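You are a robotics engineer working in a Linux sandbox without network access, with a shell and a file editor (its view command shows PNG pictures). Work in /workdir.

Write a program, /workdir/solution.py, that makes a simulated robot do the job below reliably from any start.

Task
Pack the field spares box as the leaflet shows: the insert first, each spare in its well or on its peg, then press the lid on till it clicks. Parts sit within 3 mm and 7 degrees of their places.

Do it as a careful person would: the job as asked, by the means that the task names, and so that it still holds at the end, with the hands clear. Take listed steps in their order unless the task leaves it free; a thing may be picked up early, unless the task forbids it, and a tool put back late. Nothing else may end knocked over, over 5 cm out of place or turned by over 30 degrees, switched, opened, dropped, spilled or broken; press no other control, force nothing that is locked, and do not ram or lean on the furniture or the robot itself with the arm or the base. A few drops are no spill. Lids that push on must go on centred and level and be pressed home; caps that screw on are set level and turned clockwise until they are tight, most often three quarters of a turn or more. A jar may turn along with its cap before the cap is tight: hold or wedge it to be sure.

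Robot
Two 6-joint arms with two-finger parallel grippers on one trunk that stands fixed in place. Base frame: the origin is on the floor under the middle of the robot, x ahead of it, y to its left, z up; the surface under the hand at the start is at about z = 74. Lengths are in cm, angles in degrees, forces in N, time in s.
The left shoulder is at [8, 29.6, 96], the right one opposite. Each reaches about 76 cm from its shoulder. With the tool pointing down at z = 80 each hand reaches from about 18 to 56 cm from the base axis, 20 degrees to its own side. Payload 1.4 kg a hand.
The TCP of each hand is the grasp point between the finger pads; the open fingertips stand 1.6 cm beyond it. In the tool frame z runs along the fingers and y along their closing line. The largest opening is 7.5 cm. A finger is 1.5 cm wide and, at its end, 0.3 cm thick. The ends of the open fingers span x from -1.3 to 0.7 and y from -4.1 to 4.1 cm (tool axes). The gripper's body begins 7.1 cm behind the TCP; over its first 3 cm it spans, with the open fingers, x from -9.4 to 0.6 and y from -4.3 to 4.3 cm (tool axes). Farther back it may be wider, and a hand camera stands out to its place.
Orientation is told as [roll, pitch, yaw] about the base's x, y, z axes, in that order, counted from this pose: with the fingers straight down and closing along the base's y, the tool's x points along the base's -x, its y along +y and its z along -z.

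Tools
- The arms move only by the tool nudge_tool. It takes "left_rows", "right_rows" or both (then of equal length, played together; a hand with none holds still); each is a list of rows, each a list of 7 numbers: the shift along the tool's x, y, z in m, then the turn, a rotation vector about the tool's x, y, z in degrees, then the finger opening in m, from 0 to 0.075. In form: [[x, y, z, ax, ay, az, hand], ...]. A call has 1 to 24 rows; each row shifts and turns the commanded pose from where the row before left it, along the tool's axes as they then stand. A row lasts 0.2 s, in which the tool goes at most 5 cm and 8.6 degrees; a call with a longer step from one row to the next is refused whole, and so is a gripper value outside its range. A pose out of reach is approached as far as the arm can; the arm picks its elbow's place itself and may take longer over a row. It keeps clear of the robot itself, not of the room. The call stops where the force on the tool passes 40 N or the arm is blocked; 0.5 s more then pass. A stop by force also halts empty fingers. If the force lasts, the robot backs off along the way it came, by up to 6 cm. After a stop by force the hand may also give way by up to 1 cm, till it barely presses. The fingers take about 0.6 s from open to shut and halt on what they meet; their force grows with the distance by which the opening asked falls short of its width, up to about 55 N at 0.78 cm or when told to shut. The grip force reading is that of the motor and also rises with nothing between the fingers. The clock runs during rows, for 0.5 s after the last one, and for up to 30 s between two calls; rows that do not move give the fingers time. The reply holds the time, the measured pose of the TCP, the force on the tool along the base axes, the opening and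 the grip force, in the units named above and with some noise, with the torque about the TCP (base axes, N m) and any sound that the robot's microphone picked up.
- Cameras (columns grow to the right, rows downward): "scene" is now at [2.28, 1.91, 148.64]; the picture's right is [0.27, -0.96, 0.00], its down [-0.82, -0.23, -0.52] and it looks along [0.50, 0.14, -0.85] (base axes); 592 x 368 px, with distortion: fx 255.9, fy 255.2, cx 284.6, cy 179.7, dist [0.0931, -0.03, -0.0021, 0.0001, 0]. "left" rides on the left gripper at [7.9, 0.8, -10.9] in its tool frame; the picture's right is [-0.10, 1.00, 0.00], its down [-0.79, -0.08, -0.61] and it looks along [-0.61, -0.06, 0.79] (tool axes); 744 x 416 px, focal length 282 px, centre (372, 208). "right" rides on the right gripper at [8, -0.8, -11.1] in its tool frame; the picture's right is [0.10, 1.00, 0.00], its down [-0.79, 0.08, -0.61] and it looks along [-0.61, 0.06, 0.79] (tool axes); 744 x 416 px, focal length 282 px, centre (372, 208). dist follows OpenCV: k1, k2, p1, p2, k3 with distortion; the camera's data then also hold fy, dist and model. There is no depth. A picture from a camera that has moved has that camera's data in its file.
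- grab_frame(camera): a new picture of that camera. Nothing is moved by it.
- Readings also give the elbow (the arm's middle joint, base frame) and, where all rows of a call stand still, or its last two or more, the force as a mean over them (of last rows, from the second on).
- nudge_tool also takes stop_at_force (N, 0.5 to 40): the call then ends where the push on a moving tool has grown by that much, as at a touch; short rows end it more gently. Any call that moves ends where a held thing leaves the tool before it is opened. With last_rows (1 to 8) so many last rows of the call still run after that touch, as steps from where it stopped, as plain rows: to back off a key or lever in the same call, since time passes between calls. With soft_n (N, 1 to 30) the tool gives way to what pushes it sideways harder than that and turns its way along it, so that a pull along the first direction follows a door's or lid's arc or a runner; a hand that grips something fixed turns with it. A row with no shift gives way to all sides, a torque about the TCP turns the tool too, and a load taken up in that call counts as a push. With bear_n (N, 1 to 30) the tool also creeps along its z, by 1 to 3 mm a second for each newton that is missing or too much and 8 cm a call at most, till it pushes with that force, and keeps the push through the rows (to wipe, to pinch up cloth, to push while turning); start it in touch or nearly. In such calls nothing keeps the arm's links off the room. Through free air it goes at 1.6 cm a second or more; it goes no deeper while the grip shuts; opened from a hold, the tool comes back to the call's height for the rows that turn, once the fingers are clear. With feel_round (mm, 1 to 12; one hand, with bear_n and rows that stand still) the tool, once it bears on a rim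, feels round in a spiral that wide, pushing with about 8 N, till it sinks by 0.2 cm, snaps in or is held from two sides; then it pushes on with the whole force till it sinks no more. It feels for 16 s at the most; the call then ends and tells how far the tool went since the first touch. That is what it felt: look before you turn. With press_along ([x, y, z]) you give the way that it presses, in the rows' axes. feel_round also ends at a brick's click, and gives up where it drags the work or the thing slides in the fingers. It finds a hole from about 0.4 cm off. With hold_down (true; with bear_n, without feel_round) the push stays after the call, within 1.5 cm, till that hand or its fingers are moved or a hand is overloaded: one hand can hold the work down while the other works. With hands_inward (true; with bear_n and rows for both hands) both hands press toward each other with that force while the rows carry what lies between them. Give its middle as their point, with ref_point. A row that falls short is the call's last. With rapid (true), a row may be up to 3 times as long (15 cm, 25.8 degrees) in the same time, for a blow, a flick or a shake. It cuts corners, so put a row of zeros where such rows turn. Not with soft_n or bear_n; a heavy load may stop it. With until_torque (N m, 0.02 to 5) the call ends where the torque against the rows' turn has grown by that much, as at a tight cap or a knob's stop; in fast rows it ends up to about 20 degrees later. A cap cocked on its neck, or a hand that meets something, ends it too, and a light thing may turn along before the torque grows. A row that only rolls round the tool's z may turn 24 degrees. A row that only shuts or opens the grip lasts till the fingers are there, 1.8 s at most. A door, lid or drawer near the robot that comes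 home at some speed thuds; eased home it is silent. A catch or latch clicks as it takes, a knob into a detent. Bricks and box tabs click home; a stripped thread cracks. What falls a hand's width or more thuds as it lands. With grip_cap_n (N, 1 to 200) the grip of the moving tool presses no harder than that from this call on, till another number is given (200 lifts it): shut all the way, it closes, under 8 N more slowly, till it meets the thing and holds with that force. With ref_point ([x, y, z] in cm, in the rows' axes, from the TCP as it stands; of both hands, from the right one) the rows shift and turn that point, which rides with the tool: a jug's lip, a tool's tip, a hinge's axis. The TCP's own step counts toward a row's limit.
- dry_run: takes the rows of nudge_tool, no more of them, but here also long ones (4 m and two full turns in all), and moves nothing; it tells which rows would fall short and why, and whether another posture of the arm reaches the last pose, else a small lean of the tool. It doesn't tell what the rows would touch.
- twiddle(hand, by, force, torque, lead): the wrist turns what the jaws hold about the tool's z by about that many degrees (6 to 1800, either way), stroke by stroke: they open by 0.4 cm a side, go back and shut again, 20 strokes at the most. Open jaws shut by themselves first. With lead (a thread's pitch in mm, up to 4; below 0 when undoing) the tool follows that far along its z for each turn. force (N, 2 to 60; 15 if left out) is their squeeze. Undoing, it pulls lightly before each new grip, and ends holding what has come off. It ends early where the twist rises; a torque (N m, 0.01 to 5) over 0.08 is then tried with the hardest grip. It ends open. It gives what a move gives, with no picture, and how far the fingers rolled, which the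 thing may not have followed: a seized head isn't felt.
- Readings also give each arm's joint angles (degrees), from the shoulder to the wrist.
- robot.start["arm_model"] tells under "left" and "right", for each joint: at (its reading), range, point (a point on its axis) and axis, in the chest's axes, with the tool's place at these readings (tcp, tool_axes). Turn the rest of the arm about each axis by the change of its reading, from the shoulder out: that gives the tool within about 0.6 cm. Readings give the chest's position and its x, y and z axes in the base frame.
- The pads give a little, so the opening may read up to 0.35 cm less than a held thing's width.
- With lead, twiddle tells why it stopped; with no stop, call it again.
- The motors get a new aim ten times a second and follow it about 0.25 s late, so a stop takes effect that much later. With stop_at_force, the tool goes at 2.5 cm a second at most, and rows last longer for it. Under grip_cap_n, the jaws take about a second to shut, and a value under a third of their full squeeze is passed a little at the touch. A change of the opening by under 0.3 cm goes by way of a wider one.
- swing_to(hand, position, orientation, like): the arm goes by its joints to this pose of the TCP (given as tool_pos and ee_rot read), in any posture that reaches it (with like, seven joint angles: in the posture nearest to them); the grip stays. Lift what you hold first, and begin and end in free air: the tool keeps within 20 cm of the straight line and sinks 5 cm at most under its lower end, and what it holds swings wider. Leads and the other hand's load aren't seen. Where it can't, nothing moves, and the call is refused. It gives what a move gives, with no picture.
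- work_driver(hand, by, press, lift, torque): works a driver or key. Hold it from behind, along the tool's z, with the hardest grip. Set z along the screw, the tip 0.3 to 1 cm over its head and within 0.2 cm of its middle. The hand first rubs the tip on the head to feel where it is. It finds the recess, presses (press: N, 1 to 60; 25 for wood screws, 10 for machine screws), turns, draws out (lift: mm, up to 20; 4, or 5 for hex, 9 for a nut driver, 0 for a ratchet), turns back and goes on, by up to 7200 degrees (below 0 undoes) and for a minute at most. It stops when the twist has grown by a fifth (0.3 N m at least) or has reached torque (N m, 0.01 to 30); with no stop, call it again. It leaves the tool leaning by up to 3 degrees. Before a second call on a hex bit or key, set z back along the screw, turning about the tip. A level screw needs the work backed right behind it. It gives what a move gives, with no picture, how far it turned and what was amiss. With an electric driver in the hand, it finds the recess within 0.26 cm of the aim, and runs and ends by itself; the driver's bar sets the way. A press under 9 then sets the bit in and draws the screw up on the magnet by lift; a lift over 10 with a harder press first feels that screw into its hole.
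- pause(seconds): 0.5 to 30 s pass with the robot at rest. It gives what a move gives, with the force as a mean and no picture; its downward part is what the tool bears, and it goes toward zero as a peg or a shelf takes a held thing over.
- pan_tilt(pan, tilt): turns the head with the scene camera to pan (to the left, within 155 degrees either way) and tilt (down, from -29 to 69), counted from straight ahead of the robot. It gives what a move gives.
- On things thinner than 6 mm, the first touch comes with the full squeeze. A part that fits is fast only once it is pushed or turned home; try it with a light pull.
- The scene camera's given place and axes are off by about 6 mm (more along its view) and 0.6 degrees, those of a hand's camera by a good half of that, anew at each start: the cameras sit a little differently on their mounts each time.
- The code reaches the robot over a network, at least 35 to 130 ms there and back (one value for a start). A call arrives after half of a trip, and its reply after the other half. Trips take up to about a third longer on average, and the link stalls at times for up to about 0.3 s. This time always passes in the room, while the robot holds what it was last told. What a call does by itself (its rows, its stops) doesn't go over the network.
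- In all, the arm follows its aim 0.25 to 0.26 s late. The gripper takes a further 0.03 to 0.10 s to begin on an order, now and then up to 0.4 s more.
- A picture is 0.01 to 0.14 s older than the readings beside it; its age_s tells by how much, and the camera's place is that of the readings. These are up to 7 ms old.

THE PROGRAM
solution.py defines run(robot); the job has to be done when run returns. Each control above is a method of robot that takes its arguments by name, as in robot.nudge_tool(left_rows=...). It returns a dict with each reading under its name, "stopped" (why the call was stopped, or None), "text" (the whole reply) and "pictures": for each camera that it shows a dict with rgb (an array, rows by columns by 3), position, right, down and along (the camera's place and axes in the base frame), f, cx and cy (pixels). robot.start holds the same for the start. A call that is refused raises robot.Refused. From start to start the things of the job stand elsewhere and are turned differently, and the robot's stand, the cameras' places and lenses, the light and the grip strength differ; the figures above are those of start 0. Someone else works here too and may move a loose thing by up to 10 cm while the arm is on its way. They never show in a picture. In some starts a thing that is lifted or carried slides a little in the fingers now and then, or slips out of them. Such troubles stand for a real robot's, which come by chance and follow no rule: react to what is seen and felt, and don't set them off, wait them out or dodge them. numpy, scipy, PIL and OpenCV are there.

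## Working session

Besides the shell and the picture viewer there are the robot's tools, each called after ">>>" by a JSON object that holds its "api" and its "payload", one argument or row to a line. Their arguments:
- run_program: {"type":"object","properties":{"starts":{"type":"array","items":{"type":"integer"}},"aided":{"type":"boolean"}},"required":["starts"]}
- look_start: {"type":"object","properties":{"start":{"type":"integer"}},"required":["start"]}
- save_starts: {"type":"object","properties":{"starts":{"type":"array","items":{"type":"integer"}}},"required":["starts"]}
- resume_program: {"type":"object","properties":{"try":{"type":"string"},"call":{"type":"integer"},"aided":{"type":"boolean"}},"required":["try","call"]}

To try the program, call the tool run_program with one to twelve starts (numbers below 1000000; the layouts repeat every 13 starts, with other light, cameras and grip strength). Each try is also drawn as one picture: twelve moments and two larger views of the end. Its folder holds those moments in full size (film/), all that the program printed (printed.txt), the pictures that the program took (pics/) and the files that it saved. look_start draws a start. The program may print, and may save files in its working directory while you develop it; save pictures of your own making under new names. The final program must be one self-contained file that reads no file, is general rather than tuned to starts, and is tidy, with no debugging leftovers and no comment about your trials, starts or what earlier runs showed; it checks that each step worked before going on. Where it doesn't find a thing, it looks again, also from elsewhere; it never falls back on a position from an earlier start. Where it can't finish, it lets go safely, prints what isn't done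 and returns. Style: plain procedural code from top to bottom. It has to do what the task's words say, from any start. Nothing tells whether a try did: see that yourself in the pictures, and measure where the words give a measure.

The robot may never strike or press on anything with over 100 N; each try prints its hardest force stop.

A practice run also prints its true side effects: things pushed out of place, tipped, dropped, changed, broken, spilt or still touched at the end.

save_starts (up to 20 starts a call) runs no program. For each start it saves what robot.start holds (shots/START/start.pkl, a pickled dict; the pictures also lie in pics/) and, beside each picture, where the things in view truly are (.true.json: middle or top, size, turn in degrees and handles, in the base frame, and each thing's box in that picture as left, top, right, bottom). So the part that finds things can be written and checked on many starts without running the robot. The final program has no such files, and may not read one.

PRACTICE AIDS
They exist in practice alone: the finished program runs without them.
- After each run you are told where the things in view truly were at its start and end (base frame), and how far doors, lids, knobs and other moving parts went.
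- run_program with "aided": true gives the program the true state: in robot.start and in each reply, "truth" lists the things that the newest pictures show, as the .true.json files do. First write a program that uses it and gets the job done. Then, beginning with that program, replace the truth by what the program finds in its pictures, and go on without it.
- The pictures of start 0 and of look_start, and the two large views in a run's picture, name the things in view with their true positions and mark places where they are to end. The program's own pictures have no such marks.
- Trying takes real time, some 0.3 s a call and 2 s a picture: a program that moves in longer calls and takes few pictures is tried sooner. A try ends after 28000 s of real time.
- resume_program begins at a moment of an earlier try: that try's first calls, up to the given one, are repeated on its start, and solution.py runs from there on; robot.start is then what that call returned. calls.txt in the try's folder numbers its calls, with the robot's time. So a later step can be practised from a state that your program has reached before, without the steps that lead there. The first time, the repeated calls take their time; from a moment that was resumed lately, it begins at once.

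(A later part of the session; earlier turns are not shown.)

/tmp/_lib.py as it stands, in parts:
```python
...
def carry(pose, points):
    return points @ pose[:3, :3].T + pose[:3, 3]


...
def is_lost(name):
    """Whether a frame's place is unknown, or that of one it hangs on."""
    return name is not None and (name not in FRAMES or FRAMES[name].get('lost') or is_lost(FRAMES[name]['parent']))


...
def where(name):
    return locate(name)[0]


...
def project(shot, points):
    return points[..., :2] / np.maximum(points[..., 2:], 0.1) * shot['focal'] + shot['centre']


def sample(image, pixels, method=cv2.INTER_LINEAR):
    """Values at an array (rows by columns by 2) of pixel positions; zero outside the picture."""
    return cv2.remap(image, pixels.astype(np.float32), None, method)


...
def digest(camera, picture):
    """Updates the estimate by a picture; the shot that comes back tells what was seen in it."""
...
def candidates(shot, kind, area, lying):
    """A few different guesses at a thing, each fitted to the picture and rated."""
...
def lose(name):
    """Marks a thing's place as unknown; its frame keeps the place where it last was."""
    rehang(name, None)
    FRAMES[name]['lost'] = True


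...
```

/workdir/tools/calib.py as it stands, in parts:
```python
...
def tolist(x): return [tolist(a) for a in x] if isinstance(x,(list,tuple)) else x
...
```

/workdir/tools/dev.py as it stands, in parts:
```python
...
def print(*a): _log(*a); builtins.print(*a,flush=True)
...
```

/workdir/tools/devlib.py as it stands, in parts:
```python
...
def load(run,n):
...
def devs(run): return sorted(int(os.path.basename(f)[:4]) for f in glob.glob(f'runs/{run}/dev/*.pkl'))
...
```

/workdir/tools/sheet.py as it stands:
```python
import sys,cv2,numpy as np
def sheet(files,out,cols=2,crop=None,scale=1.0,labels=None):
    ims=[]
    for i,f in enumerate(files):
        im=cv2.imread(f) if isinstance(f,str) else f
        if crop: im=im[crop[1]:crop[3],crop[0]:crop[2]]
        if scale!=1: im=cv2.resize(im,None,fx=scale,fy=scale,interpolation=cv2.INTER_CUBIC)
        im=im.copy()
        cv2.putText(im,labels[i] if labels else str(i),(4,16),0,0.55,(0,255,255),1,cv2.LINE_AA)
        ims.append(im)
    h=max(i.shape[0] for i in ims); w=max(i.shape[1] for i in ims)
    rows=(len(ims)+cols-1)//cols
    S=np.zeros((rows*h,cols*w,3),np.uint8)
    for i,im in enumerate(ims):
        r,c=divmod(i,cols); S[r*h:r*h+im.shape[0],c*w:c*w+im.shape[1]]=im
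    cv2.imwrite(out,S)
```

```bash
cd /workdir; cat src/g_motion.py; cat tools/mk.sh tools/clean.sh tools/fix.sh tools/dev.py tools/scen.py /tmp/case.py
```

```text
# ---------------------------------------------------------------- moving the soft arms
# A joint sticks until its command leads it by some degrees, so every command
# leads by what that joint last needed in that direction, plus its give under a load.

LEAD = np.array([[-0.7, -1.7, -1.4, -1.4, -1.25, -1.1], [0.7, 1.5, 0.7, 1.5, 1.25, 1.1]])
STIFFNESS = np.radians([8000, 8000, 8000, 1000, 1000, 1000])
JITTER_SHARE = np.array([0, 0.5, 1, 0.5, 0, 0])
HOLDING_URGE = np.array([0.55, 0.3, 0.3, 0.3, 0.4, 0.4])
SMALLEST_MOVE = np.array([0.04, 0.08, 0.06, 0.1, 0.1, 0.1])
TRAVEL_HEIGHT = TABLE + 9
SHOULDER = 1


class Setback(Exception):
    """A step did not work. The job goes on from what the robot then holds and sees."""


def link_angles(hand):
    """The joint readings corrected for the play and give of the gears."""
    arm = ARMS[hand]
    return arm['joints'] + arm['effect'][:, 10:] @ arm['errors'][10:]


def angles_for(hand, poses):
    """The link angles at which the tool truly has these poses."""
    arm = ARMS[hand]
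    angles = joints_for(hand, inverse(FRAMES[hand + ' foot']['pose']) @ poses @ inverse(FRAMES[hand]['pose']))
    typical = next((row for row in angles.reshape(-1, 6) if np.isfinite(row).all()), arm['joints'])
    return angles - joint_errors(hand, typical, np.zeros(6)) @ arm['errors']


def pose_at(hand, angles):
    """The tool's true pose at these link angles."""
    true = angles + joint_errors(hand, angles, np.zeros(6)) @ ARMS[hand]['errors']
    return FRAMES[hand + ' foot']['pose'] @ arm_chain(hand, true)[0] @ FRAMES[hand]['pose']


def room_to_limits(angles):
    """Degrees left to the nearest joint limit or to a straight elbow; negative when out of reach."""
    room = np.minimum(angles - JOINT_LOW, JOINT_HIGH - angles)
    room[..., 2] = np.minimum(room[..., 2], angles[..., 2] - np.degrees(FOREARM_BEND) - 3)
    return np.nan_to_num(room.min(-1), nan=-99)


def within_limits(commands):
    low = JOINT_LOW + 0.5
    low[2] = np.degrees(FOREARM_BEND) + 3
    return np.clip(commands, low, JOINT_HIGH - 0.5)


def take_reply(reply):
    for hand, arm in ARMS.items():
        note_joints(hand, read_joints(reply, hand))
        arm['width'] = reply[hand + '_grip_width']
        FRAMES[hand]['model'] = gripper_model(arm['width'])
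    STATE['reply'] = reply
    listen(reply)


def friction_band(hand, angles):
    """The middle and half the width of the range of leads within which the joints stick at these angles.
    The jitter of the motors' aim narrows it as the elbow straightens."""
    arm = ARMS[hand]
    tool, axes, points = arm_chain(hand, angles)
    give = np.einsum('ij,ij->i', axes, np.cross(carry(tool, PAD) - points, [0, 0, -arm['load']])) / STIFFNESS
    jitter = 0.3 / np.sin(max(np.radians(angles[2]) - FOREARM_BEND, 0.1) / 2) - 0.45
    return arm['lead'].mean(0) - give, np.maximum(np.ptp(arm['lead'], axis=0) / 2 - jitter * JITTER_SHARE, 0.2)


def learn_leads(hand, ways):
    """Joints that have just slipped, each in this way (1, -1, or 0 if not), trail by the lead that they need."""
    arm, now = ARMS[hand], link_angles(hand)
    middle, half = friction_band(hand, now)
    surplus = np.clip(arm['command'] - now - middle - ways * half, -0.8, 0.8) * (half > 0.4)
    rates = np.abs(ways) * (0.2 + 0.1 * np.outer([-1, 1], ways))
    arm['lead'] = np.clip(arm['lead'] + surplus * rates, LEAD - 1.2, LEAD + 1.2)


def restate_command(robot, hand, command=None):
    """Sets the command outright, as rows add up their errors and a stop leaves it unknown.
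    By default the arm stays put."""
    arm = ARMS[hand]
    if command is None:
        command, arm['urge'] = link_angles(hand) + friction_band(hand, arm['joints'])[0], np.zeros(6)
    arm['command'] = within_limits(command)
    pose = arm_chain(hand, arm['command'])[0]
    orientation = Rotation.from_matrix((pose @ DOWN)[:3, :3]).as_euler('xyz', True)
    take_reply(robot.swing_to(hand=hand, position=pose[:3, 3].tolist(), orientation=orientation.tolist(),
                              like=list(STATE['reply'][hand + '_joint angles'])))


def send(robot, hand, commands, **options):
    """Plays joint commands, one to a row. It is a setback if the robot stops or its load slips out."""
    arm = ARMS[hand]
    rows, last = [], arm_chain(hand, arm['command'])[0]
    for command in within_limits(commands):
        pose = arm_chain(hand, command)[0]
        step = as_step(inverse(last) @ pose)
        pieces = int(max(np.linalg.norm(step[:3]) / 4.9, np.degrees(np.linalg.norm(step[3:])) / 8.5)) + 1
        for k in range(pieces):
            moved = as_pose(step * k / pieces)[:3, :3].T @ step[:3] / pieces
            rows.append([*(moved / 100).tolist(), *np.degrees(step[3:] / pieces).tolist(), arm['opening'] / 100])
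        last, arm['command'] = pose, command
    for first in range(0, len(rows), 24):
        reply = robot.nudge_tool(**{hand + '_rows': rows[first:first + 24]}, **options)
        trouble = reply['stopped'] or ('out of reach' in reply['text'] and 'a pose was out of reach')
        if trouble:
            arm.update(command=read_joints(reply, hand), load=max(arm['load'], 0))
        take_reply(reply)
        if trouble or (held_by(hand) and arm['opening'] == 0 and arm['width'] < 0.4):
            restate_command(robot, hand)
            raise Setback(trouble or 'it slipped out of the fingers')


def drive(robot, hand, path, free=True):
    """Leads the links along a path of angles; in free air it learns how far each joint trails."""
    arm, start = ARMS[hand], link_angles(hand)
    steps = np.diff(np.r_[[start], path], axis=0)
    ways = np.clip(steps / (0.3 * np.abs(steps).mean(0) + 0.02), -1, 1)
    middles, halves = np.transpose([friction_band(hand, angles) for angles in path], (1, 0, 2))
    leads = middles + ways * halves
    arm['urge'] = 0.7 * ways[-1]
    send(robot, hand, np.r_[[start + leads[0]], path + leads])
    if free:
        learn_leads(hand, np.trunc(ways[-1]) * ((link_angles(hand) - start) * ways[-1] > 1))


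def inch(robot, hand, goal, coarseness=1):
    """One small step toward link angles: a joint that is off is led harder each time until it slips,
    and is eased once it is there."""
    arm, now = ARMS[hand], link_angles(hand)
    error, (middle, half) = goal - now, friction_band(hand, now)
    off = np.abs(error) > SMALLEST_MOVE * coarseness
    harder = np.abs(arm['urge']) + 0.07 * coarseness + 0.4 * np.minimum(np.abs(error), 0.8) / half
    urge = np.sign(error) * np.where(error * arm['urge'] > 0, np.clip(harder, 0.65, 1 + 1.3 / half), 0.65)
    urge = np.where(off, urge, np.where(arm['urge'] < 0, -1, 1) * HOLDING_URGE)
    changed, arm['urge'] = off | (urge != arm['urge']), urge
    send(robot, hand, [np.where(changed, now + off * error + middle + urge * half, arm['command'])])
    learn_leads(hand, np.sign(error) * (off & ((link_angles(hand) - now) * np.sign(error) > 0.2)))


def bear(robot, hand, load):
    """Commands the joints to stay where they are under a load (N, downward). A load below zero presses down."""
    arm, now = ARMS[hand], link_angles(hand)
    arm.update(load=load, urge=np.zeros(6))
    send(robot, hand, np.linspace(arm['command'], now + friction_band(hand, now)[0], 4)[1:])


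def grip(robot, hand, opening, force=200):
    arm = ARMS[hand]
    arm['opening'] = float(np.clip(opening, 0, OPEN))
    send(robot, hand, [arm['command']] * 2, grip_cap_n=force)


def line_to(hand, goal, step):
    """Link angles along the straight way from the tool's pose to the goal."""
    start = where(hand)
    way = as_step(inverse(start) @ goal)
    count = int(max(np.linalg.norm(way[:3]), np.degrees(np.linalg.norm(way[3:])) / 2.5) / step) + 1
    path = angles_for(hand, np.array([start @ as_pose(way * (k + 1) / count) for k in range(count)]))
    path += np.linspace(1, 0, count + 1)[1:, None] * (link_angles(hand) - angles_for(hand, start))
    if not np.isfinite(path).all():
        raise Setback('a pose was out of reach')
    return path


def glide(robot, hand, goal, step=1.0, free=True):
    drive(robot, hand, line_to(hand, goal, step), free)


def angles_to_put(hand, point, pose, wrist_slack):
    """Link angles for a tool pose. Wrist joints that are nearly right stay put;
    the others keep a point of the tool true."""
    now, angles = link_angles(hand), line_to(hand, pose, 9)[-1]
    angles[3:] = np.where(np.abs(angles - now) < wrist_slack, now, angles)[3:]
    for _ in range(3):
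        here = carry(pose_at(hand, angles), point)
        _, axes, points = arm_chain(hand, angles)
        slope = np.radians(np.cross(axes[:3], here - points[:3]).T)
        angles[:3] += np.linalg.solve(slope.T @ slope + 1e-4 * np.eye(3), slope.T @ (carry(pose, point) - here))
    return angles


def pads_miss(hand, goal):
    return np.linalg.norm(carry(goal, PAD) - carry(where(hand), PAD))


def settle(robot, hand, goal, tolerance):
    """Brings the pads to their place in a tool pose by small steps; gives how far off they are left."""
    for step in range(14):
        angles = angles_to_put(hand, PAD, goal, 2)
        if pads_miss(hand, goal) < tolerance + 0.015 * step and np.abs(angles - link_angles(hand))[3:].max() < 2:
            break
        inch(robot, hand, angles, tolerance / 0.08)
    return pads_miss(hand, goal)


def creep_up(robot, hand, start, height):
    """Lifts the pads straight up from a tool pose with the wrist held still,
    in steps so short that they keep to the line."""
    arm = ARMS[hand]
    for _ in range(int(height / 0.25) + 8):
        risen, now = (carry(where(hand), PAD) - carry(start, PAD))[2], link_angles(hand)
        if risen > height:
            return
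        error = angles_to_put(hand, PAD, shift(z=risen + 0.35) @ start, 30) - now
        ways, (middle, half) = np.sign(error) * (np.abs(error) > SMALLEST_MOVE), friction_band(hand, now)
        lead = ways * np.maximum(ways * (arm['command'] - now - middle) + np.abs(error), 0.85 * half)
        send(robot, hand, [np.where(ways == 0, arm['command'], now + middle + lead)])
        say('creep', f"{(carry(where(hand), PAD) - carry(start, PAD)) @ start[:3, 1]:.2f} {risen:.2f}")  # DEV


def lowest_point(hand, pose):
    spheres = hand_points(hand, OPEN)
    heights = [(carry(pose, spheres[:, :3])[:, 2] - spheres[:, 3]).min()]
    for name in held_by(hand):
        heights.append(carry(pose @ FRAMES[name]['pose'], FRAMES[name]['model']['creases'][:, :3])[:, 2].min())
    return min(heights)


def raised(hand, pose, height):
    """The pose raised by a height, and drawn in toward the shoulder as far as the arm's reach calls for."""
    outward = unit(pose[:2, 3] - [6, 30 * SIDE[hand]])
    options = [shift(*-outward * pull, height) @ pose for pull in (0, 1, 2, 4, 7)]
    return next((option for option in options if room_to_limits(angles_for(hand, option)) > 2.5), pose)


def rise(robot, hand):
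    """Takes the hand and its load straight up until they are truly above everything on the table."""
    for attempt in range(6):
        lack = TRAVEL_HEIGHT - lowest_point(hand, where(hand))
        if lack < 0.7:
            return
        glide(robot, hand, raised(hand, where(hand), min(lack + 0.3 + 0.3 * attempt, 4.5)), 1.2)
    if lack > 2:
        raise Setback('the hand could not rise')


def travel(robot, hand, goal):
    """Goes by the joints to a pose above the things, keeping the hand and its load above them."""
    rise(robot, hand)
    start, end = link_angles(hand), angles_for(hand, goal)
    if room_to_limits(end) < 0:
        raise Setback('a pose was out of reach')
    speed = np.array([4, 5, 6, 7, 7, 7]) * (0.8 if held_by(hand) else 1)
    count = int((np.abs(end - start) / speed).max() * 1.3) + 2
    share = np.linspace(0, 1, count + 1)[1:]
    share = (share + (1 - np.cos(np.pi * share)) / 2) / 2
    path = start + share[:, None] * (end - start)
    for k in range(count - 1):
        pose = pose_at(hand, path[k])
        lack = TRAVEL_HEIGHT + 1 - lowest_point(hand, pose)
        if lack > 0:
            path[k] = angles_for(hand, raised(hand, pose, lack))
    drive(robot, hand, path)
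    restate_command(robot, hand, ARMS[hand]['command'])


def park(robot, hand):
    pose = tool_pose((22, 48 * SIDE[hand], 96), 25 * SIDE[hand], 5)
    if np.linalg.norm(where(hand)[:3, 3] - pose[:3, 3]) > 5:
        travel(robot, hand, pose)


def make_way(robot, hand):
    """Parks the other hand."""
    park(robot, 'right' if hand == 'left' else 'left')


def begin_motion(robot):
    STATE['clicked'] = False
    for arm in ARMS.values():
        arm.update(lead=LEAD.copy(), load=0, urge=np.zeros(6), opening=OPEN)
    take_reply(robot.start)
    for hand in ARMS:
        restate_command(robot, hand)
#!/bin/bash
# mk.sh [extra files...]: builds solution.py from src plus development files
cd /workdir; cat src/[a-z]_*.py "$@" > solution.py; python3 -c "import ast;ast.parse(open('solution.py').read())" && wc -l solution.py
#!/bin/bash
# clean.sh OUT: the final program, without development lines
cd /workdir; python3 - "$1" <<'P'
import glob,re,sys
parts=[''.join(l for l in open(f) if not l.rstrip().endswith('# DEV')).strip('\n') for f in sorted(glob.glob('src/[a-z]_*.py'))]
open(sys.argv[1],'w').write('\n\n\n'.join(parts)+'\n')
P
wc -l $1
#!/bin/bash
# puts the development log in the place of the printed text
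for d in /workdir/runs/$1*; do [ -f $d/log.txt ] && [ ! -f $d/stdout.txt ] && mv $d/printed.txt $d/stdout.txt && cp $d/log.txt $d/printed.txt; done; true
# ---- development harness (not part of the final program)
import pickle,time,os
np.set_printoptions(precision=2,suppress=True,linewidth=190)
DEV=dict(n=0,log=[],truth=None,t0=time.time())
KIND={'field spares box':'box','moulded insert':'insert','starter cord reel':'reel','fuel filter':'filter','mixing oil shot':'oil','gear grease pot':'pot','fuel primer':'primer','rim sprocket':'sprocket','long cover nut':'nut','spares box lid':'lid'}
import builtins
def _log(*a):
    with open('log.txt','a') as f: builtins.print(*a,file=f)
def print(*a): _log(*a); builtins.print(*a,flush=True)
def say(*a): _log(f"[{DEV['n']} {STATE['reply']['clock']:.0f}s]" if 'reply' in STATE else '',*a)
class Spy:
    def __init__(s,robot): s.r=robot; s.start=robot.start; s.Refused=robot.Refused
    def __getattr__(s,k):
        def call(**kw):
            r=getattr(s.r,k)(**kw); DEV['n']+=1
            if r.get('truth'): DEV['truth']=r['truth']
            DEV['log'].append((DEV['n'],k,kw,{a:b for a,b in r.items() if a!='pictures'},{h:ARMS[h]['command'].copy() for h in ARMS}))
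            if r.get('stopped') or any(w in r.get('text','').lower() for w in('click','heard','thud','sound','out of reach','crack')): say('TEXT',r.get('stopped'),[l for l in r['text'].split('\n') if not l.startswith(('left_','right_','chest','head','clock','left joints','right joints'))])
            return r
        return call
_digest=digest
def snapshot(): return dict(FRAMES={n:{k:v for k,v in f.items() if k!='model'} for n,f in FRAMES.items()},ARMS=ARMS,STATE={k:v for k,v in STATE.items() if k not in('shots',)},n=DEV['n'])
def restore(d):
    FRAMES.clear(); FRAMES.update(d['FRAMES']); ARMS.update(d['ARMS']); STATE.update(d['STATE']); DEV['n']=d['n']
    for n,f in FRAMES.items():
        if 'kind' in f: f['model']=MODELS[f['kind']]
        if n in ARMS: f['model']=gripper_model(ARMS[n].get('width',7.5))
def digest(camera,picture):
    os.makedirs('dev',exist_ok=True)
    s=snapshot(); s['STATE']=dict(s['STATE']); k=2*len(ARM_SPREAD)+6*len(FRAMES); s['STATE']['cov']=STATE['cov'][:k,:k]; s['STATE'].pop('reply',None)
    pickle.dump(dict(s,camera=camera,picture=picture,truth=DEV['truth']),open(f"dev/{DEV['n']:04d}.pkl",'wb'))
    shot=_digest(camera,picture)
    say('look',camera,' '.join(f"{n[:3]}{'' if shot['status'].get(n,'seen')=='seen' else '?!'}:{f['edge_match']*10:.0f}{min(9,f['colour_match']*10):.0f}/{f['surprise']:.0f}" for n,f in shot['fits'].items() if f and shot['status'].get(n)!='hidden' and not n.endswith('tray')))
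    return shot
def checkpoint(tag): pickle.dump(snapshot(),open(f"cp_{DEV['n']}_{tag}.pkl",'wb')); say('CHECKPOINT',tag)
def dump(): pickle.dump(DEV['log'],open('calls.pkl','wb'))
def place_truth(truth):
    seen={}
    for t in truth:
        k=KIND.get(t['name'],t['name'])
        if k in MODELS:
            seen[k]=seen.get(k,0)+1; n=k if k not in('nut','filter') else f'{k} {seen[k]}'
            if n not in FRAMES: set_frame(n,None,shift(*t['centre'][:2],t['foot_top_z'][0])@turn('z',t['yaw']),doubt(.3,.03 if k in('box','insert','lid') else .2,.1,2),model=MODELS[k],kind=k,lost=False)
def true_of(name):
    c=where(name)[:3,3]; T=[t for t in DEV['truth'] or [] if KIND.get(t['name'],t['name'])==FRAMES[name]['kind']]
    if T: t=min(T,key=lambda t:np.hypot(*(t['centre'][:2]-c[:2]))); return f"true {t['centre'][:2]} z{t['foot_top_z'][0]} yaw{t['yaw']} tilt{t['tilt']} | est {c} yaw{heading(where(name)):.1f} tilt{lean(where(name)):.1f}"
    return f"est {c} yaw{heading(where(name)):.1f} tilt{lean(where(name)):.1f}"
def note(tag,name,plan,lift=None):
    h=plan['hand']; deg=[10,10,10,57.3,57.3,57.3]; R=STATE['reply']
    if tag=='plan': say('=====',name,h,plan['tilt'],plan['style'][0],f"cost {plan['cost']:.1f} open {plan['opening']:.1f}",plan['source'][:3,3],'->',plan['parent'],plan['target'][:3,3])
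    elif tag=='grasp': say(tag,as_step(inverse(where(name)@plan['pick'])@where(h))*deg,true_of(name))
    elif tag=='gripped': say(tag,ARMS[h]['width'],plan['width'],R[h+'_gripper_force'])
    elif tag=='lifted': say(tag,as_step(plan['pick']@FRAMES[name]['pose'])*deg,true_of(name))
    elif tag=='rests': say(tag,as_step(inverse(plan['goal'])@FRAMES[name]['pose'])*deg,true_of(name))
    else:
        g=(np.eye(4) if lift is None else lift)@goal_of(name,plan); o=as_step(where(name)@inverse(g)); o[:3]=where(name)[:3,3]-g[:3,3]
        say(tag,f'miss {misalignment(name,plan,g)*10:.2f}' if lift is not None else '',o*deg,'lag',ARMS[h]['command']-link_angles(h),*(['F',R[h+'_wrist_force']] if tag[:2] in('di','pr','pu') else []),true_of(name) if tag in('pushed','pressed') else '')
_take_up=take_up
def take_up(shot,name,c):
    _take_up(shot,name,c); say('FOUND',name,f"{c['rating']:.2f}",true_of(name) if DEV['truth'] else where(name)[:3,3])
_run=run
def main(robot): _run(robot)
def run(robot):
    try: DEV['truth']=robot.start.get('truth'); main(Spy(robot))
    finally: dump()
_check_contents=check_contents
def check_contents(robot):
    _check_contents(robot)
    T=[t for t in DEV['truth'] or [] if t['name'] in KIND]; ins=[t for t in T if t['name']=='moulded insert']
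    if ins:
        I=inverse(shift(*ins[0]['centre'][:2],ins[0]['foot_top_z'][0])@turn('z',ins[0]['yaw'])); o=[]
        for t in T:
            k=KIND[t['name']]
            if k in('box','insert','lid'): o.append(f"{k} z{t['foot_top_z'][0]} t{t['tilt']}"); continue
            p=carry(I,np.r_[t['centre'][:2],t['foot_top_z'][0]]); e=min(np.hypot(p[0]-s[1],p[1]-s[2]) for s in SEATS if s[0]==k)
            o.append(f"{k} {e*10:.1f}mm z{p[2]:.1f} t{t['tilt']}")
        say('CONTENTS',', '.join(o))
def guarded(robot,step):
    try: step(); return True
    except (Setback,robot.Refused) as t:
        print('  setback',t)
        for _ in range(3):
            try: empty_hands(robot); break
            except (Setback,robot.Refused) as t: print('  setback again',t)
def move(robot,name,plan):
    plan=STATE['plan']=dict(plan,parent=None,goal=plan['target']); note('plan',name,plan)
    print('  move',plan['hand'],plan['tilt'],'ENDS'*(plan['style']==BY_THE_ENDS.get(kind_of(name))),'to',plan['target'][:2,3],f"lean {lean(plan['target']):.0f}")
    pick_up(robot,name,plan); set_down(robot,name,plan)
def lay(robot,name,spot,yaw):
    k=kind_of(name)
    for _ in range(6):
        find(robot,[name])
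        if is_lost(name): return False
        goal=shift(*spot,ground(k,spot))@turn('z',yaw)@rests(k,9,True)[0]
        if lean(where(name))>45 and np.linalg.norm(where(name)[:2,3]-goal[:2,3])<3: return True
        source=site(k,where(name),all_but(name)); target=site(k,goal,all_but(name))
        plan=plan_move(source,target,False)
        if plan['cost']==np.inf:
            for stop in free_sites(name,True):
                plan=plan_move(source,stop,False)
                if plan['cost']<np.inf and plan_move(stop,target,False)['cost']<np.inf: break
            else:
                plan=plan_next(name,[]) if lean(where(name))>45 else plan_by_way_of_table(name,source,site(k,shift(38,0,74),all_but(name)),[],np.inf)
                if plan['cost']==np.inf or plan.get('parent'): return False
        guarded(robot,lambda:move(robot,name,plan))
def recover(robot,name):
    lose(name); failed=[]
    for _ in range(8):
        find(robot,[name])
        if is_lost(name): print('  NOT FOUND'); return
        print('  at',true_of(name))
        if lean(where(name))<45: print('  STANDS'); return
        try: plan=plan_next(name,failed)
        except Setback: print('  NO PLAN'); return
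        if plan['parent']: plan=plan_by_way_of_table(name,site(kind_of(name),where(name),all_but(name)),site(kind_of(name),plan['target'],all_but(name)),failed,np.inf)
        if not guarded(robot,lambda:move(robot,name,plan)): failed.append((plan['hand'],plan['tilt']))
def main(robot):
    restore(pickle.load(open(CP,'rb'))); STATE.setdefault('offered',[])
    for NAME,spot,yaw in CASES:
        print('CASE',NAME,spot,yaw,'call',DEV['n'])
        if lay(robot,NAME,spot,yaw): print(' laid, call',DEV['n']); recover(robot,NAME)
        else: print(' could not lay it')
    withdraw(robot)
CP='/workdir/runs/033_start42/cp_477_done.pkl'
CASES=[('nut 1',(69,-12),100),('filter 2',(66,-24),95)]
```

```bash
cd /workdir; export OMP_NUM_THREADS=1 OPENBLAS_NUM_THREADS=1; cat tools/devlib.py; cat /tmp/ed.py; cp -r src /tmp/src_036; cat > /tmp/t25.py <<'E'
exec(open('/workdir/tools/devlib.py').read())
run='036_start42'
for n in [k for k in devs(run) if 662<=k<=680]:
    d=load(run,n)
    if not is_lost('filter 2'): lose('filter 2')
    shot=digest(d['camera'],d['picture'])
    if d['camera']=='scene': continue
    c=sorted(candidates(shot,'filter',((66,-24),(5,5)),True),key=lambda c:-c['rating'])
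    hsv=cv2.cvtColor(np.clip(shot['image']/255,0,1),cv2.COLOR_RGB2HSV)
    for r in c[:2]:
        pts=carry(r['pose'],np.array([[0,0,z] for z in (3.0,3.2,3.4,3.6)])+0.2*r['guess'][2,:3])
        px=project(shot,pts)
        print(n,f"{r['rating']:.2f} dir{r['guess'][1,2]:+.1f}",sample(hsv,px[None])[0].round(2).tolist())
E
python3 /tmp/t25.py
```

```text
exec(open('/workdir/tools/lib.py').read())
def load(run,n):
    d=pickle.load(open(f'runs/{run}/dev/{n:04d}.pkl','rb'))
    FRAMES.clear(); FRAMES.update(d['FRAMES']); ARMS.update(d['ARMS']); STATE.update(d['STATE'])
    c=np.zeros((STATES,STATES)); k=len(STATE['cov']); c[:k,:k]=STATE['cov']; STATE['cov']=c
    for n,f in FRAMES.items():
        if 'kind' in f: f['model']=MODELS[f['kind']]
        if n in ARMS: f['model']=gripper_model(ARMS[n].get('width',7.5))
    for a in ARMS.values(): a.setdefault('lag',a['command']-a['joints'])
    return d
def devs(run): return sorted(int(os.path.basename(f)[:4]) for f in glob.glob(f'runs/{run}/dev/*.pkl'))
def crop_at(shot,name,fits,half=60,s=4):
    c=project(shot,carry(between(shot['camera'],name)[0],FRAMES[name]['model']['middle']))
    im=draw(shot,fits,s); im=cv2.copyMakeBorder(im,half*s,half*s,half*s,half*s,0)
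    x,y=np.clip(c,0,[743,415]).astype(int)*s
    return im[y:y+2*half*s,x:x+2*half*s].copy()
def sub(f,a,b):
    f='/workdir/src/'+f if '/' not in f else f
    s=open(f).read(); assert s.count(a)==1,(f,a,s.count(a)); open(f,'w').write(s.replace(a,b))
def between(f,a,b,new):
    f='/workdir/src/'+f if '/' not in f else f
    s=open(f).read(); assert s.count(a)==1,(f,a,s.count(a)); i=s.index(a); j=s.index(b,i+1) if b else len(s); open(f,'w').write(s[:i]+new+s[j:])
662 0.45 dir-1.0 [[29.65999984741211, 0.30000001192092896, 0.7099999785423279], [29.579999923706055, 0.30000001192092896, 0.7200000286102295], [30.010000228881836, 0.30000001192092896, 0.7099999785423279], [30.350000381469727, 0.28999999165534973, 0.7200000286102295]]
662 0.43 dir+1.0 [[29.770000457763672, 0.3100000023841858, 0.7300000190734863], [30.899999618530273, 0.3400000035762787, 0.699999988079071], [30.950000762939453, 0.3700000047683716, 0.6700000166893005], [30.8799991607666, 0.4000000059604645, 0.6600000262260437]]
665 1.14 dir+1.0 [[44.790000915527344, 0.2199999988079071, 0.7200000286102295], [44.849998474121094, 0.27000001072883606, 0.8999999761581421], [41.939998626708984, 0.33000001311302185, 0.8199999928474426], [43.040000915527344, 0.3199999928474426, 0.8899999856948853]]
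665 1.12 dir-1.0 [[30.170000076293945, 0.28999999165534973, 0.6000000238418579], [31.700000762939453, 0.3199999928474426, 0.6200000047683716], [30.5, 0.3100000023841858, 0.6499999761581421], [30.790000915527344, 0.3100000023841858, 0.6600000262260437]]
668 1.18 dir+1.0 [[49.900001525878906, 0.20999999344348907, 0.8700000047683716], [52.279998779296875, 0.23000000417232513, 0.8799999952316284], [48.0, 0.3400000035762787, 0.8999999761581421], [52.529998779296875, 0.1599999964237213, 0.9300000071525574]]
668 1.09 dir-1.0 [[29.56999969482422, 0.2800000011920929, 0.6899999976158142], [30.760000228881836, 0.3100000023841858, 0.6899999976158142], [31.010000228881836, 0.30000001192092896, 0.699999988079071], [29.1299991607666, 0.30000001192092896, 0.7099999785423279]]
670 1.13 dir+1.0 [[36.16999816894531, 0.25999999046325684, 0.6000000238418579], [44.2599983215332, 0.46000000834465027, 0.6399999856948853], [37.720001220703125, 0.4399999976158142, 0.5199999809265137], [45.72999954223633, 0.25, 0.8799999952316284]]
670 1.07 dir+0.9 [[41.38999938964844, 0.20999999344348907, 0.8199999928474426], [42.18000030517578, 0.3400000035762787, 0.7599999904632568], [40.619998931884766, 0.2800000011920929, 0.7799999713897705], [42.83000183105469, 0.2199999988079071, 0.8899999856948853]]
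675 0.70 dir+0.2 [[82.22000122070312, 0.1899999976158142, 0.10000000149011612], [60.869998931884766, 0.1899999976158142, 0.09000000357627869], [57.93000030517578, 0.25, 0.10000000149011612], [68.93000030517578, 0.25, 0.10999999940395355]]
```

```bash
cd /workdir; ls runs/036_start42 | head -30; cat runs/036_start42/stdout.txt 2>/dev/null | head -60; grep -n "FOUND\|=====\|CASE\|etback\|STANDS\| at \|laid" runs/036_start42/log.txt | cut -c1-220
```

```text
calls.pkl
calls.txt
dev
film
film.png
log.txt
pics
printed.txt
solution.py
stdout.txt
CASE nut 1 (69, -12) 100 call 477
  move right 55  to [ 32.2 -10. ] lean 90
  move right 90 ENDS to [ 69.14 -12.79] lean 90
 laid, call 561
  at true [69.0, -11.6] z74.0 yaw12.0 tilt90 | est [ 68.95 -11.16  74.85] yaw10.1 tilt89.6
  move right -90 ENDS to [ 32.2 -10. ] lean 90
  setback it is not where it was
  at true [77.1, -16.1] z74.0 yaw11.0 tilt90 | est [ 77.26 -17.24  74.85] yaw-169.7 tilt89.5
  NO PLAN
CASE filter 2 (66, -24) 95 call 584
  move right 59  to [ 31.12 -10.  ] lean 90
  move right 90 ENDS to [ 66.16 -25.87] lean 90
 laid, call 662
  at true [66.4, -23.6] z73.7 yaw6.0 tilt90 | est [ 66.09 -22.89  74.74] yaw4.5 tilt90.2
  move right -90 ENDS to [ 31.13 -10.  ] lean 90
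  at true [32.7, -10.8] z73.9 yaw90.0 tilt90 | est [ 31.44 -10.59  74.74] yaw89.2 tilt90.0
  move right 59  to [28.  0.] lean 0
  at true [28.6, 0.2] z74.0 yaw105.0 tilt180 | est [28.51  0.77 74.  ] yaw115.5 tilt0.0
  STANDS
1:CASE nut 1 (69, -12) 100 call 477
2:[477 579s] ===== nut 1 right 55 0 cost 8.2 open 4.0 [ 47.24 -28.9   73.99] -> None [ 32.2  -10.    74.86]
21:[515 632s] ===== nut 1 right 90 0 cost 11.2 open 3.8 [32.26 -9.74 74.86] -> None [ 69.14 -12.79  74.86]
48: laid, call 561
50:[564 691s] FOUND nut 1 1.26 true [69.0, -11.6] z74.0 yaw12.0 tilt90 | est [ 68.95 -11.16  74.85] yaw10.1 tilt89.6
51:  at true [69.0, -11.6] z74.0 yaw12.0 tilt90 | est [ 68.95 -11.16  74.85] yaw10.1 tilt89.6
52:[564 691s] ===== nut 1 right -90 0 cost 10.1 open 3.8 [ 68.95 -11.16  74.85] -> None [ 32.2  -10.    74.86]
56:  setback it is not where it was
59:[584 742s] FOUND nut 1 1.27 true [77.1, -16.1] z74.0 yaw11.0 tilt90 | est [ 77.26 -17.24  74.85] yaw-169.7 tilt89.5
60:  at true [77.1, -16.1] z74.0 yaw11.0 tilt90 | est [ 77.26 -17.24  74.85] yaw-169.7 tilt89.5
62:CASE filter 2 (66, -24) 95 call 584
63:[584 742s] ===== filter 2 right 59 0 cost 1.9 open 3.7 [ 54.93 -22.    73.98] -> None [ 31.12 -10.    74.74]
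81:[623 806s] ===== filter 2 right 90 0 cost 9.2 open 5.9 [31.18 -9.36 74.74] -> None [ 66.16 -25.87  74.74]
100: laid, call 662
102:[665 859s] FOUND filter 2 1.12 true [66.4, -23.6] z73.7 yaw6.0 tilt90 | est [ 66.09 -22.89  74.74] yaw4.5 tilt90.2
103:  at true [66.4, -23.6] z73.7 yaw6.0 tilt90 | est [ 66.09 -22.89  74.74] yaw4.5 tilt90.2
104:[665 859s] ===== filter 2 right -90 0 cost 8.1 open 5.9 [ 66.09 -22.89  74.74] -> None [ 31.13 -10.    74.74]
122:  at true [32.7, -10.8] z73.9 yaw90.0 tilt90 | est [ 31.44 -10.59  74.74] yaw89.2 tilt90.0
123:[712 938s] ===== filter 2 right 59 0 cost 7.2 open 3.7 [ 31.44 -10.59  74.74] -> None [28.  0. 74.]
142:  at true [28.6, 0.2] z74.0 yaw105.0 tilt180 | est [28.51  0.77 74.  ] yaw115.5 tilt0.0
143:  STANDS
```

```bash
cd /workdir; export OMP_NUM_THREADS=1 OPENBLAS_NUM_THREADS=1; cat /tmp/../workdir/tools/lib.py | head -40; grep -n "FOUND\|=====\|CASE\|etback\|STANDS\| at \|laid" runs/035_start42/log.txt | cut -c1-200; sed -n 78,142p runs/036_start42/log.txt | cut -c1-170
```

```text
import glob,pickle,sys,time,os
os.chdir('/workdir')
_src=''.join(open(f).read() for f in sorted(glob.glob('src/[a-x]_*.py')))
open('/tmp/_lib.py','w').write(_src)
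exec(compile(_src,'/tmp/_lib.py','exec'))
sys.path.insert(0,'/workdir/tools')
from sheet import sheet
np.set_printoptions(precision=2,suppress=True,linewidth=190)
KIND={'field spares box':'box','moulded insert':'insert','starter cord reel':'reel','fuel filter':'filter','mixing oil shot':'oil','gear grease pot':'pot','fuel primer':'primer','rim sprocket':'sprocket','long cover nut':'nut','spares box lid':'lid'}
def truth_things(truth):
    out={}
    for t in truth:
        if t['name'] in KIND:
            k=KIND[t['name']]; n=k if k not in('nut','filter') else k+(' 2' if k+' 1' in out else ' 1')
            out[n]=(k,shift(t['centre'][0],t['centre'][1],t['foot_top_z'][0])@turn('z',t['yaw']),t)
    return out
def cmd_pose(c):
    T=shift(*c[0]); T[:3,:3]=c[1]; return T
def replay_state(d):
    for h in SIDE:
        if 'cmd' in d:
            q=joints_for(h,cmd_pose(d['cmd'][h]))
            if np.isfinite(q).all(): ARMS[h]['command']=q
        tool=read_tool(d,h)
        if h in d.get('pictures',{}): tool=read_camera(d['pictures'][h])@inverse(ARMS[h]['mount'])
        note_joints(h,joints_for(h,tool)); FRAMES[h]['model']=gripper_model(d[h+'_grip_width'])
def draw(shot,fits,s=2,crop=None):
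    im=cv2.resize(shot['image'].clip(0,255).astype(np.uint8)[:,:,::-1],None,fx=s,fy=s,interpolation=cv2.INTER_CUBIC).copy()
    for n,f in fits.items():
        if f is None: continue
        px=project(shot,carry(f['pose'],f['points']))
        good=f['found']&(np.abs(f['misses'])<.8) if 'found' in f else np.ones(len(px),bool)
        for p,g in zip(px,good):
            cv2.circle(im,tuple((((p+.5)*s-.5)*16).astype(int)),10 if s<4 else 18,(0,255,0) if g else (255,0,255),-1,cv2.LINE_AA,4)
    return im
def tfit(shot,names):
    pose,slope=between(shot['camera'],names[0])
    group=[(FRAMES[n]['model'],between(names[0],n)[0]) for n in names]
    f=fit(shot,group,pose,slope@STATE['cov']@slope.T,scenery(shot,names))
    if f: f.update(slope=slope,prior=slope@STATE['cov']@slope.T)
1:CASE (36, -8) 90 call 589
2:[589 712s] ===== nut 1 right 55 0 cost 11.0 open 4.0 [ 47.26 -28.87  74.  ] -> None [36.   -8.8  74.86]
22: laid, call 630
27:[646 817s] FOUND nut 1 1.27 true [36.1, -8.2] z74.0 yaw1.0 tilt90 | est [36.11 -8.82 74.85] yaw-179.5 tilt90.5
28:  at true [36.1, -8.2] z74.0 yaw1.0 tilt90 | est [36.11 -8.82 74.85] yaw-179.5 tilt90.5
29:[646 817s] ===== nut 1 left -40 0 cost 13.4 open 4.0 [36.11 -8.82 74.85] -> None [33. 10. 74.]
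47:  at true [32.9, 9.7] z74.0 yaw-14.0 tilt0 | est [33.14 10.06 74.  ] yaw165.7 tilt0.0
48:  STANDS
49:CASE (60, -3) 90 call 684
50:[684 871s] ===== nut 1 left 51 0 cost 28.2 open 2.8 [33.14 10.06 74.  ] -> None [60.   -3.8  75.26]
75: laid, call 734
81:[760 1031s] FOUND nut 1 1.28 true [59.4, -2.8] z74.0 yaw-178.0 tilt90 | est [59.72 -3.73 75.26] yaw-180.0 tilt89.0
82:  at true [59.4, -2.8] z74.0 yaw-178.0 tilt90 | est [59.72 -3.73 75.26] yaw-180.0 tilt89.0
83:[760 1031s] ===== nut 1 left 51 0 cost 27.4 open 4.0 [59.72 -3.73 75.26] -> None [33. -5. 74.]
90:  setback the fingers did not close on it
93:[809 1109s] FOUND nut 1 1.38 true [58.8, -4.7] z74.0 yaw96.0 tilt90 | est [60.65 -4.27 75.27] yaw-84.5 tilt90.2
94:  at true [58.8, -4.7] z74.0 yaw96.0 tilt90 | est [60.65 -4.27 75.27] yaw-84.5 tilt90.2
95:[809 1109s] ===== nut 1 right -40 0 cost 14.3 open 4.0 [60.65 -4.27 75.27] -> None [28. -5. 74.]
113:  at true [27.7, -5.6] z74.0 yaw136.0 tilt180 | est [27.56 -5.27 74.  ] yaw-103.9 tilt0.0
114:  STANDS
115:CASE (69, -12) 0 call 851
116:[851 1168s] ===== nut 1 right 53 0 cost 3.2 open 4.0 [27.56 -5.27 74.  ] -> None [ 28.   -15.8   74.86]
135:[893 1220s] ===== nut 1 right 140 0 cost 12.9 open 4.0 [ 28.7  -16.21  74.86] -> None [ 68.2  -12.    74.86]
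139:  setback it is not where it was
154:[957 1437s] FOUND nut 1 1.29 true [29.1, -15.7] z73.6 yaw-178.0 tilt90 | est [ 28.92 -14.51  74.86] yaw1.0 tilt90.5
155:[957 1437s] ===== nut 1 right 61 0 cost 6.4 open 4.0 [ 28.92 -14.51  74.86] -> None [ 32.43 -10.57  74.86]
175:[997 1495s] ===== nut 1 right 140 0 cost 17.9 open 4.0 [ 32.4  -10.64  74.86] -> None [ 68.2  -12.    74.86]
199: laid, call 1055
201:[1058 1562s] FOUND nut 1 1.33 true [68.7, -11.6] z73.6 yaw-90.0 tilt90 | est [ 67.99 -11.89  74.86] yaw89.5 tilt90.0
202:  at true [68.7, -11.6] z73.6 yaw-90.0 tilt90 | est [ 67.99 -11.89  74.86] yaw89.5 tilt90.0
203:[1058 1562s] ===== nut 1 right 140 0 cost 14.4 open 4.0 [ 67.99 -11.89  74.86] -> None [ 33.   -10.8   74.86]
221:  at true [32.8, -10.5] z73.6 yaw1.0 tilt90 | est [ 32.67 -10.83  74.86] yaw180.0 tilt90.0
222:[1107 1628s] ===== nut 1 right 53 0 cost 9.3 open 4.0 [ 32.67 -10.83  74.86] -> None [33. -0. 74.]
239:  at true [32.9, -0.2] z74.0 yaw52.0 tilt0 | est [32.97  0.3  74.  ] yaw168.8 tilt0.0
240:  STANDS
241:CASE (48, -6) 180 call 1147
242:[1147 1676s] ===== nut 1 right 0 0 cost 13.6 open 4.0 [32.97  0.3  74.  ] -> None [ 33. -10.  74.]
260:[1191 1733s] ===== nut 1 left 53 0 cost 4.1 open 4.0 [33.05 -9.8  74.  ] -> None [27.43 -5.57 74.86]
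279:[1234 1792s] ===== nut 1 left 53 0 cost 9.3 open 4.0 [27.01 -5.72 74.85] -> None [33. -5. 74.]
298:[1278 1850s] ===== nut 1 right -36 0 cost 57.8 open 4.0 [33.46 -5.72 74.  ] -> None [48.8  -6.   75.26]
318: laid, call 1323
320:[1326 1916s] FOUND nut 1 1.29 true [51.0, -5.4] z74.4 yaw122.0 tilt0 | est [51.08 -5.36 74.41] yaw1.1 tilt0.0
321:  at true [51.0, -5.4] z74.4 yaw122.0 tilt0 | est [51.08 -5.36 74.41] yaw1.1 tilt0.0
322:  STANDS
[620 803s] creep 0.17 0.75
[623 806s] look right rig:80/0 box:99/5 ins:89/6 oil:79/4 fil:89/0 fil:79/4 pri:88/0
[623 806s] rests [-0.54  6.38  0.5   0.45  0.04  0.69] true [33.1, -9.6] z73.8 yaw91.0 tilt90 | est [31.18 -9.36 74.74] yaw-90.5 tilt90.0
[623 806s] ===== filter 2 right 90 0 cost 9.2 open 5.9 [31.18 -9.36 74.74] -> None [ 66.16 -25.87  74.74]
  move right 90 ENDS to [ 66.16 -25.87] lean 90
[626 813s] look right rig:80/0 fil:79/3 spr:99/2
[629 816s] look right rig:80/0 fil:79/2 spr:99/1
[632 819s] look right rig:80/0 fil:79/2 spr:109/0
[633 821s] grasp [-0.13 -0.59  0.09 -0.44 -0.07 -0.31] true [33.1, -9.6] z73.8 yaw91.0 tilt90 | est [31.22 -9.35 74.72] yaw-90.5 tilt90.0
[634 823s] gripped 3.6 3.7 21.8
[637 826s] look right fil:89/2 spr:109/1
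[637 826s] lifted [-0.2   0.6   0.64 -0.04  0.74  0.42] true [33.7, -9.3] z83.5 yaw78.0 tilt88 | est [31.92 -9.13 84.35] yaw-60.8 tilt88.2
[641 835s] look right fil:79/0 nut:79/5
[651 844s] release 2.0
[654 848s] creep 0.03 -0.05
[655 848s] creep -0.05 -0.08
[656 849s] creep 0.08 -0.17
[657 850s] creep 0.06 -0.19
[658 851s] creep -0.01 -0.18
[659 852s] creep 0.06 0.04
[662 855s] look right rig:80/0 fil:88/1 nut:79/4
[662 855s] rests [ 1.34 -0.41  0.78 -0.14 -0.49  0.66] true [66.4, -23.6] z73.7 yaw6.0 tilt90 | est [ 66.3  -25.78  74.74] yaw5.5 tilt90.0
 laid, call 662
[665 859s] look right rig:90/0 nut:79/1
[665 859s] FOUND filter 2 1.12 true [66.4, -23.6] z73.7 yaw6.0 tilt90 | est [ 66.09 -22.89  74.74] yaw4.5 tilt90.2
  at true [66.4, -23.6] z73.7 yaw6.0 tilt90 | est [ 66.09 -22.89  74.74] yaw4.5 tilt90.2
[665 859s] ===== filter 2 right -90 0 cost 8.1 open 5.9 [ 66.09 -22.89  74.74] -> None [ 31.13 -10.    74.74]
  move right -90 ENDS to [ 31.13 -10.  ] lean 90
[668 891s] look right rig:80/0 fil:78/2 nut:79/1
[670 894s] look right rig:80/0 fil:68/0
[675 899s] look right rig:80/0 fil:77/5
[677 901s] grasp [ 0.58 -0.28 -0.71 -0.16  0.13  0.27] true [66.4, -23.6] z73.7 yaw6.0 tilt90 | est [ 66.07 -22.9   74.72] yaw4.4 tilt89.9
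[678 903s] gripped 3.6 3.7 21.9
[681 906s] look right fil?!:26/7 nut:79/8
[682 906s] look right fil:55/9 nut:79/2
[682 906s] lifted [-0.18 -2.08  2.69  1.02 -0.13  0.67] true [66.2, -24.3] z82.2 yaw6.0 tilt91 | est [ 65.97 -23.23  83.13] yaw4.3 tilt91.4
[685 913s] look right fil:54/2
[703 930s] release 2.0
[706 933s] creep 0.01 0.04
[707 934s] creep -0.07 -0.01
[708 935s] creep -0.10 0.11
[709 936s] creep 0.05 0.64
[712 938s] look right rig:80/0 fil:79/10
[712 938s] rests [-1.47 -5.68  3.13  0.8  -0.22  1.01] true [32.7, -10.8] z73.9 yaw90.0 tilt90 | est [ 31.44 -10.59  74.74] yaw89.2 tilt90.0
  at true [32.7, -10.8] z73.9 yaw90.0 tilt90 | est [ 31.44 -10.59  74.74] yaw89.2 tilt90.0
[712 938s] ===== filter 2 right 59 0 cost 7.2 open 3.7 [ 31.44 -10.59  74.74] -> None [28.  0. 74.]
  move right 59  to [28.  0.] lean 0
[715 946s] look right rig:70/0 box:99/4 ins:99/7 oil:79/3 fil:79/1 pri:98/0
[717 949s] look right rig:70/0 fil:79/1 spr:99/1
[719 951s] look right rig:70/0 fil:79/4 spr:99/3
[723 955s] grasp [-1.03  0.45 -1.    0.03 -0.51  0.22] true [32.7, -10.8] z73.9 yaw90.0 tilt90 | est [ 31.48 -10.54  74.72] yaw89.1 tilt90.0
[724 957s] gripped 1.4 1.5 21.6
[727 960s] look right box:99/3 ins:89/3 oil:79/3 fil:69/2 pri:98/0 spr:109/6
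[727 960s] lifted [-0.3   0.61 -0.3   0.84 -0.28  0.41] true [32.6, -10.9] z83.0 yaw82.0 tilt90 | est [ 31.4  -10.64  83.74] yaw89.8 tilt90.5
[730 967s] look right box:99/6 fil:67/1 fil:69/0
[741 978s] release 2.0
[744 982s] creep -0.19 -0.01
[745 982s] creep -0.13 0.39
[746 983s] creep -0.03 0.70
[747 984s] creep 0.02 1.01
[748 985s] creep 0.02 1.26
[749 986s] creep -0.20 1.53
[752 988s] look right rig:80/0 box:99/7 fil:69/1
[752 988s] rests [ 4.81 -7.87  0.    0.   -0.    0.53] true [28.6, 0.2] z74.0 yaw105.0 tilt180 | est [28.51  0.77 74.  ] yaw115.5 tilt0.0
  at true [28.6, 0.2] z74.0 yaw105.0 tilt180 | est [28.51  0.77 74.  ] yaw115.5 tilt0.0
```

```bash
cd /workdir; export OMP_NUM_THREADS=1 OPENBLAS_NUM_THREADS=1; cat > /tmp/t26.py <<'E'
exec(open('/workdir/tools/devlib.py').read())
run='036_start42'
for n in [k for k in devs(run) if 623<=k<=633 or 662<=k<=677 or 712<=k<=723]:
    d=load(run,n)
    if d['camera']=='scene': continue
    c0=where('filter 2')[:2,3]
    if not is_lost('filter 2'): lose('filter 2')
    shot=digest(d['camera'],d['picture'])
    for rep in range(2):
      c=sorted(candidates(shot,'filter',(c0,(5,5)),True),key=lambda c:-c['rating'])
      o=[]
      for r in c[:3]:
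        tip=r['points'][:,2]>2.95; good=r['found']/(1+(r['misses']/0.8)**4)
        o.append(f"[{r['rating']:.2f} e{r['edge_match']:.2f} dir{r['guess'][0,2]:+.1f},{r['guess'][1,2]:+.1f} tip {good[tip].mean():.2f} n{tip.sum()}/{len(tip)} z{r['pose'][2,3]:.0f}]")
      print(n,*o)
E
python3 /tmp/t26.py
```

```text
623 [1.20 e0.73 dir+1.0,-0.0 tip 0.42 n15/97 z23] [1.18 e0.71 dir-1.0,+0.0 tip 0.29 n13/82 z23] [0.68 e0.37 dir+0.1,-1.0 tip 0.00 n4/77 z23]
623 [1.23 e0.76 dir+1.0,-0.0 tip 0.52 n14/88 z23] [1.18 e0.71 dir-1.0,-0.0 tip 0.33 n13/81 z23]
626 [1.21 e0.77 dir+1.0,-0.0 tip 0.62 n13/83 z22] [1.20 e0.75 dir-1.0,+0.0 tip 0.27 n14/89 z22] [0.64 e0.39 dir-0.1,+1.0 tip 0.00 n14/82 z22]
626 [1.20 e0.75 dir+1.0,+0.0 tip 0.59 n13/81 z22] [1.19 e0.74 dir-1.0,+0.0 tip 0.29 n17/97 z22] [0.70 e0.45 dir+0.0,+1.0 tip 0.00 n15/96 z22]
629 [1.30 e0.81 dir+1.0,+0.0 tip 0.39 n13/73 z16] [1.23 e0.74 dir-1.0,-0.0 tip 0.33 n13/76 z16] [0.74 e0.39 dir+1.0,+0.1 tip 0.00 n1/66 z16]
629 [1.31 e0.83 dir+1.0,+0.0 tip 0.40 n13/73 z16] [1.24 e0.74 dir-1.0,-0.0 tip 0.44 n13/76 z16] [0.72 e0.37 dir+1.0,+0.0 tip 0.00 n1/67 z16]
632 [1.25 e0.79 dir+1.0,+0.0 tip 0.33 n13/73 z13] [1.16 e0.69 dir-1.0,-0.0 tip 0.49 n13/76 z13] [0.80 e0.50 dir+1.0,-0.1 tip 0.09 n11/66 z13]
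632 [1.26 e0.80 dir+1.0,+0.0 tip 0.32 n13/73 z13] [1.17 e0.70 dir-1.0,-0.0 tip 0.50 n13/76 z13] [1.15 e0.69 dir-1.0,-0.3 tip 0.59 n13/76 z13]
662
662
665 [1.13 e0.72 dir-0.1,+1.0 tip 0.51 n14/84 z27] [1.12 e0.73 dir+0.0,-1.0 tip 0.00 n18/101 z27] [1.03 e0.63 dir+0.3,-0.9 tip 0.01 n14/84 z27]
665 [1.14 e0.73 dir-0.1,+1.0 tip 0.37 n14/85 z27] [1.12 e0.73 dir+0.0,-1.0 tip 0.00 n18/99 z27] [1.03 e0.63 dir+0.3,-0.9 tip 0.01 n14/85 z27]
668 [1.16 e0.75 dir-0.4,+0.9 tip 0.61 n13/76 z16] [1.16 e0.74 dir-0.1,+1.0 tip 0.52 n13/81 z16] [1.10 e0.69 dir+0.1,-1.0 tip 0.08 n14/83 z16]
668 [1.16 e0.74 dir-0.4,+0.9 tip 0.54 n14/85 z16] [1.13 e0.71 dir-0.1,+1.0 tip 0.63 n13/78 z16] [1.09 e0.68 dir+0.1,-1.0 tip 0.01 n14/83 z16]
670 [1.15 e0.75 dir-0.4,+0.9 tip 0.56 n13/73 z14] [1.14 e0.74 dir-0.1,+1.0 tip 0.61 n13/74 z14] [0.91 e0.50 dir+0.0,+1.0 tip 0.67 n11/79 z13]
670 [1.17 e0.78 dir-0.1,+1.0 tip 0.65 n13/74 z14] [0.92 e0.52 dir+0.0,+1.0 tip 0.70 n11/79 z13] [0.89 e0.49 dir+0.1,-1.0 tip 0.12 n13/83 z14]
675 [0.57 e0.34 dir+1.0,+0.3 tip 0.32 n3/65 z8]
675
712 [1.19 e0.75 dir-1.0,+0.0 tip 0.46 n13/75 z23] [1.15 e0.72 dir-1.0,+0.3 tip 0.48 n15/96 z23] [1.14 e0.71 dir+1.0,-0.0 tip 0.30 n13/81 z23]
712 [1.19 e0.76 dir-1.0,+0.0 tip 0.50 n13/75 z23] [1.16 e0.72 dir+1.0,-0.0 tip 0.22 n13/82 z23] [0.92 e0.50 dir-1.0,-0.0 tip 0.00 n15/77 z23]
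715 [1.22 e0.74 dir-1.0,+0.0 tip 0.39 n15/96 z22] [1.13 e0.66 dir+1.0,+0.0 tip 0.10 n13/83 z22] [0.79 e0.47 dir-0.0,+1.0 tip 0.17 n6/74 z22]
715 [1.22 e0.74 dir-1.0,-0.0 tip 0.37 n15/96 z22] [1.15 e0.68 dir+1.0,-0.0 tip 0.03 n13/83 z22] [0.78 e0.47 dir-0.0,+1.0 tip 0.17 n6/74 z22]
717 [1.31 e0.81 dir-1.0,+0.0 tip 0.60 n13/74 z16] [1.21 e0.71 dir+1.0,-0.0 tip 0.08 n13/74 z16] [0.69 e0.33 dir+1.0,+0.0 tip 0.34 n13/82 z16]
717 [1.28 e0.79 dir-1.0,+0.0 tip 0.49 n13/74 z16] [1.21 e0.71 dir+1.0,-0.0 tip 0.01 n14/86 z16] [0.66 e0.30 dir+1.0,-0.0 tip 0.32 n13/83 z16]
719 [1.23 e0.73 dir-1.0,+0.1 tip 0.40 n13/74 z14] [1.16 e0.66 dir+1.0,-0.0 tip 0.08 n13/76 z13] [0.86 e0.39 dir-1.0,-0.3 tip 0.58 n13/73 z14]
719 [1.28 e0.78 dir-1.0,+0.0 tip 0.43 n13/73 z14] [1.16 e0.66 dir+1.0,-0.0 tip 0.08 n13/76 z13] [0.94 e0.50 dir-1.0,-0.3 tip 0.47 n13/73 z14]
```

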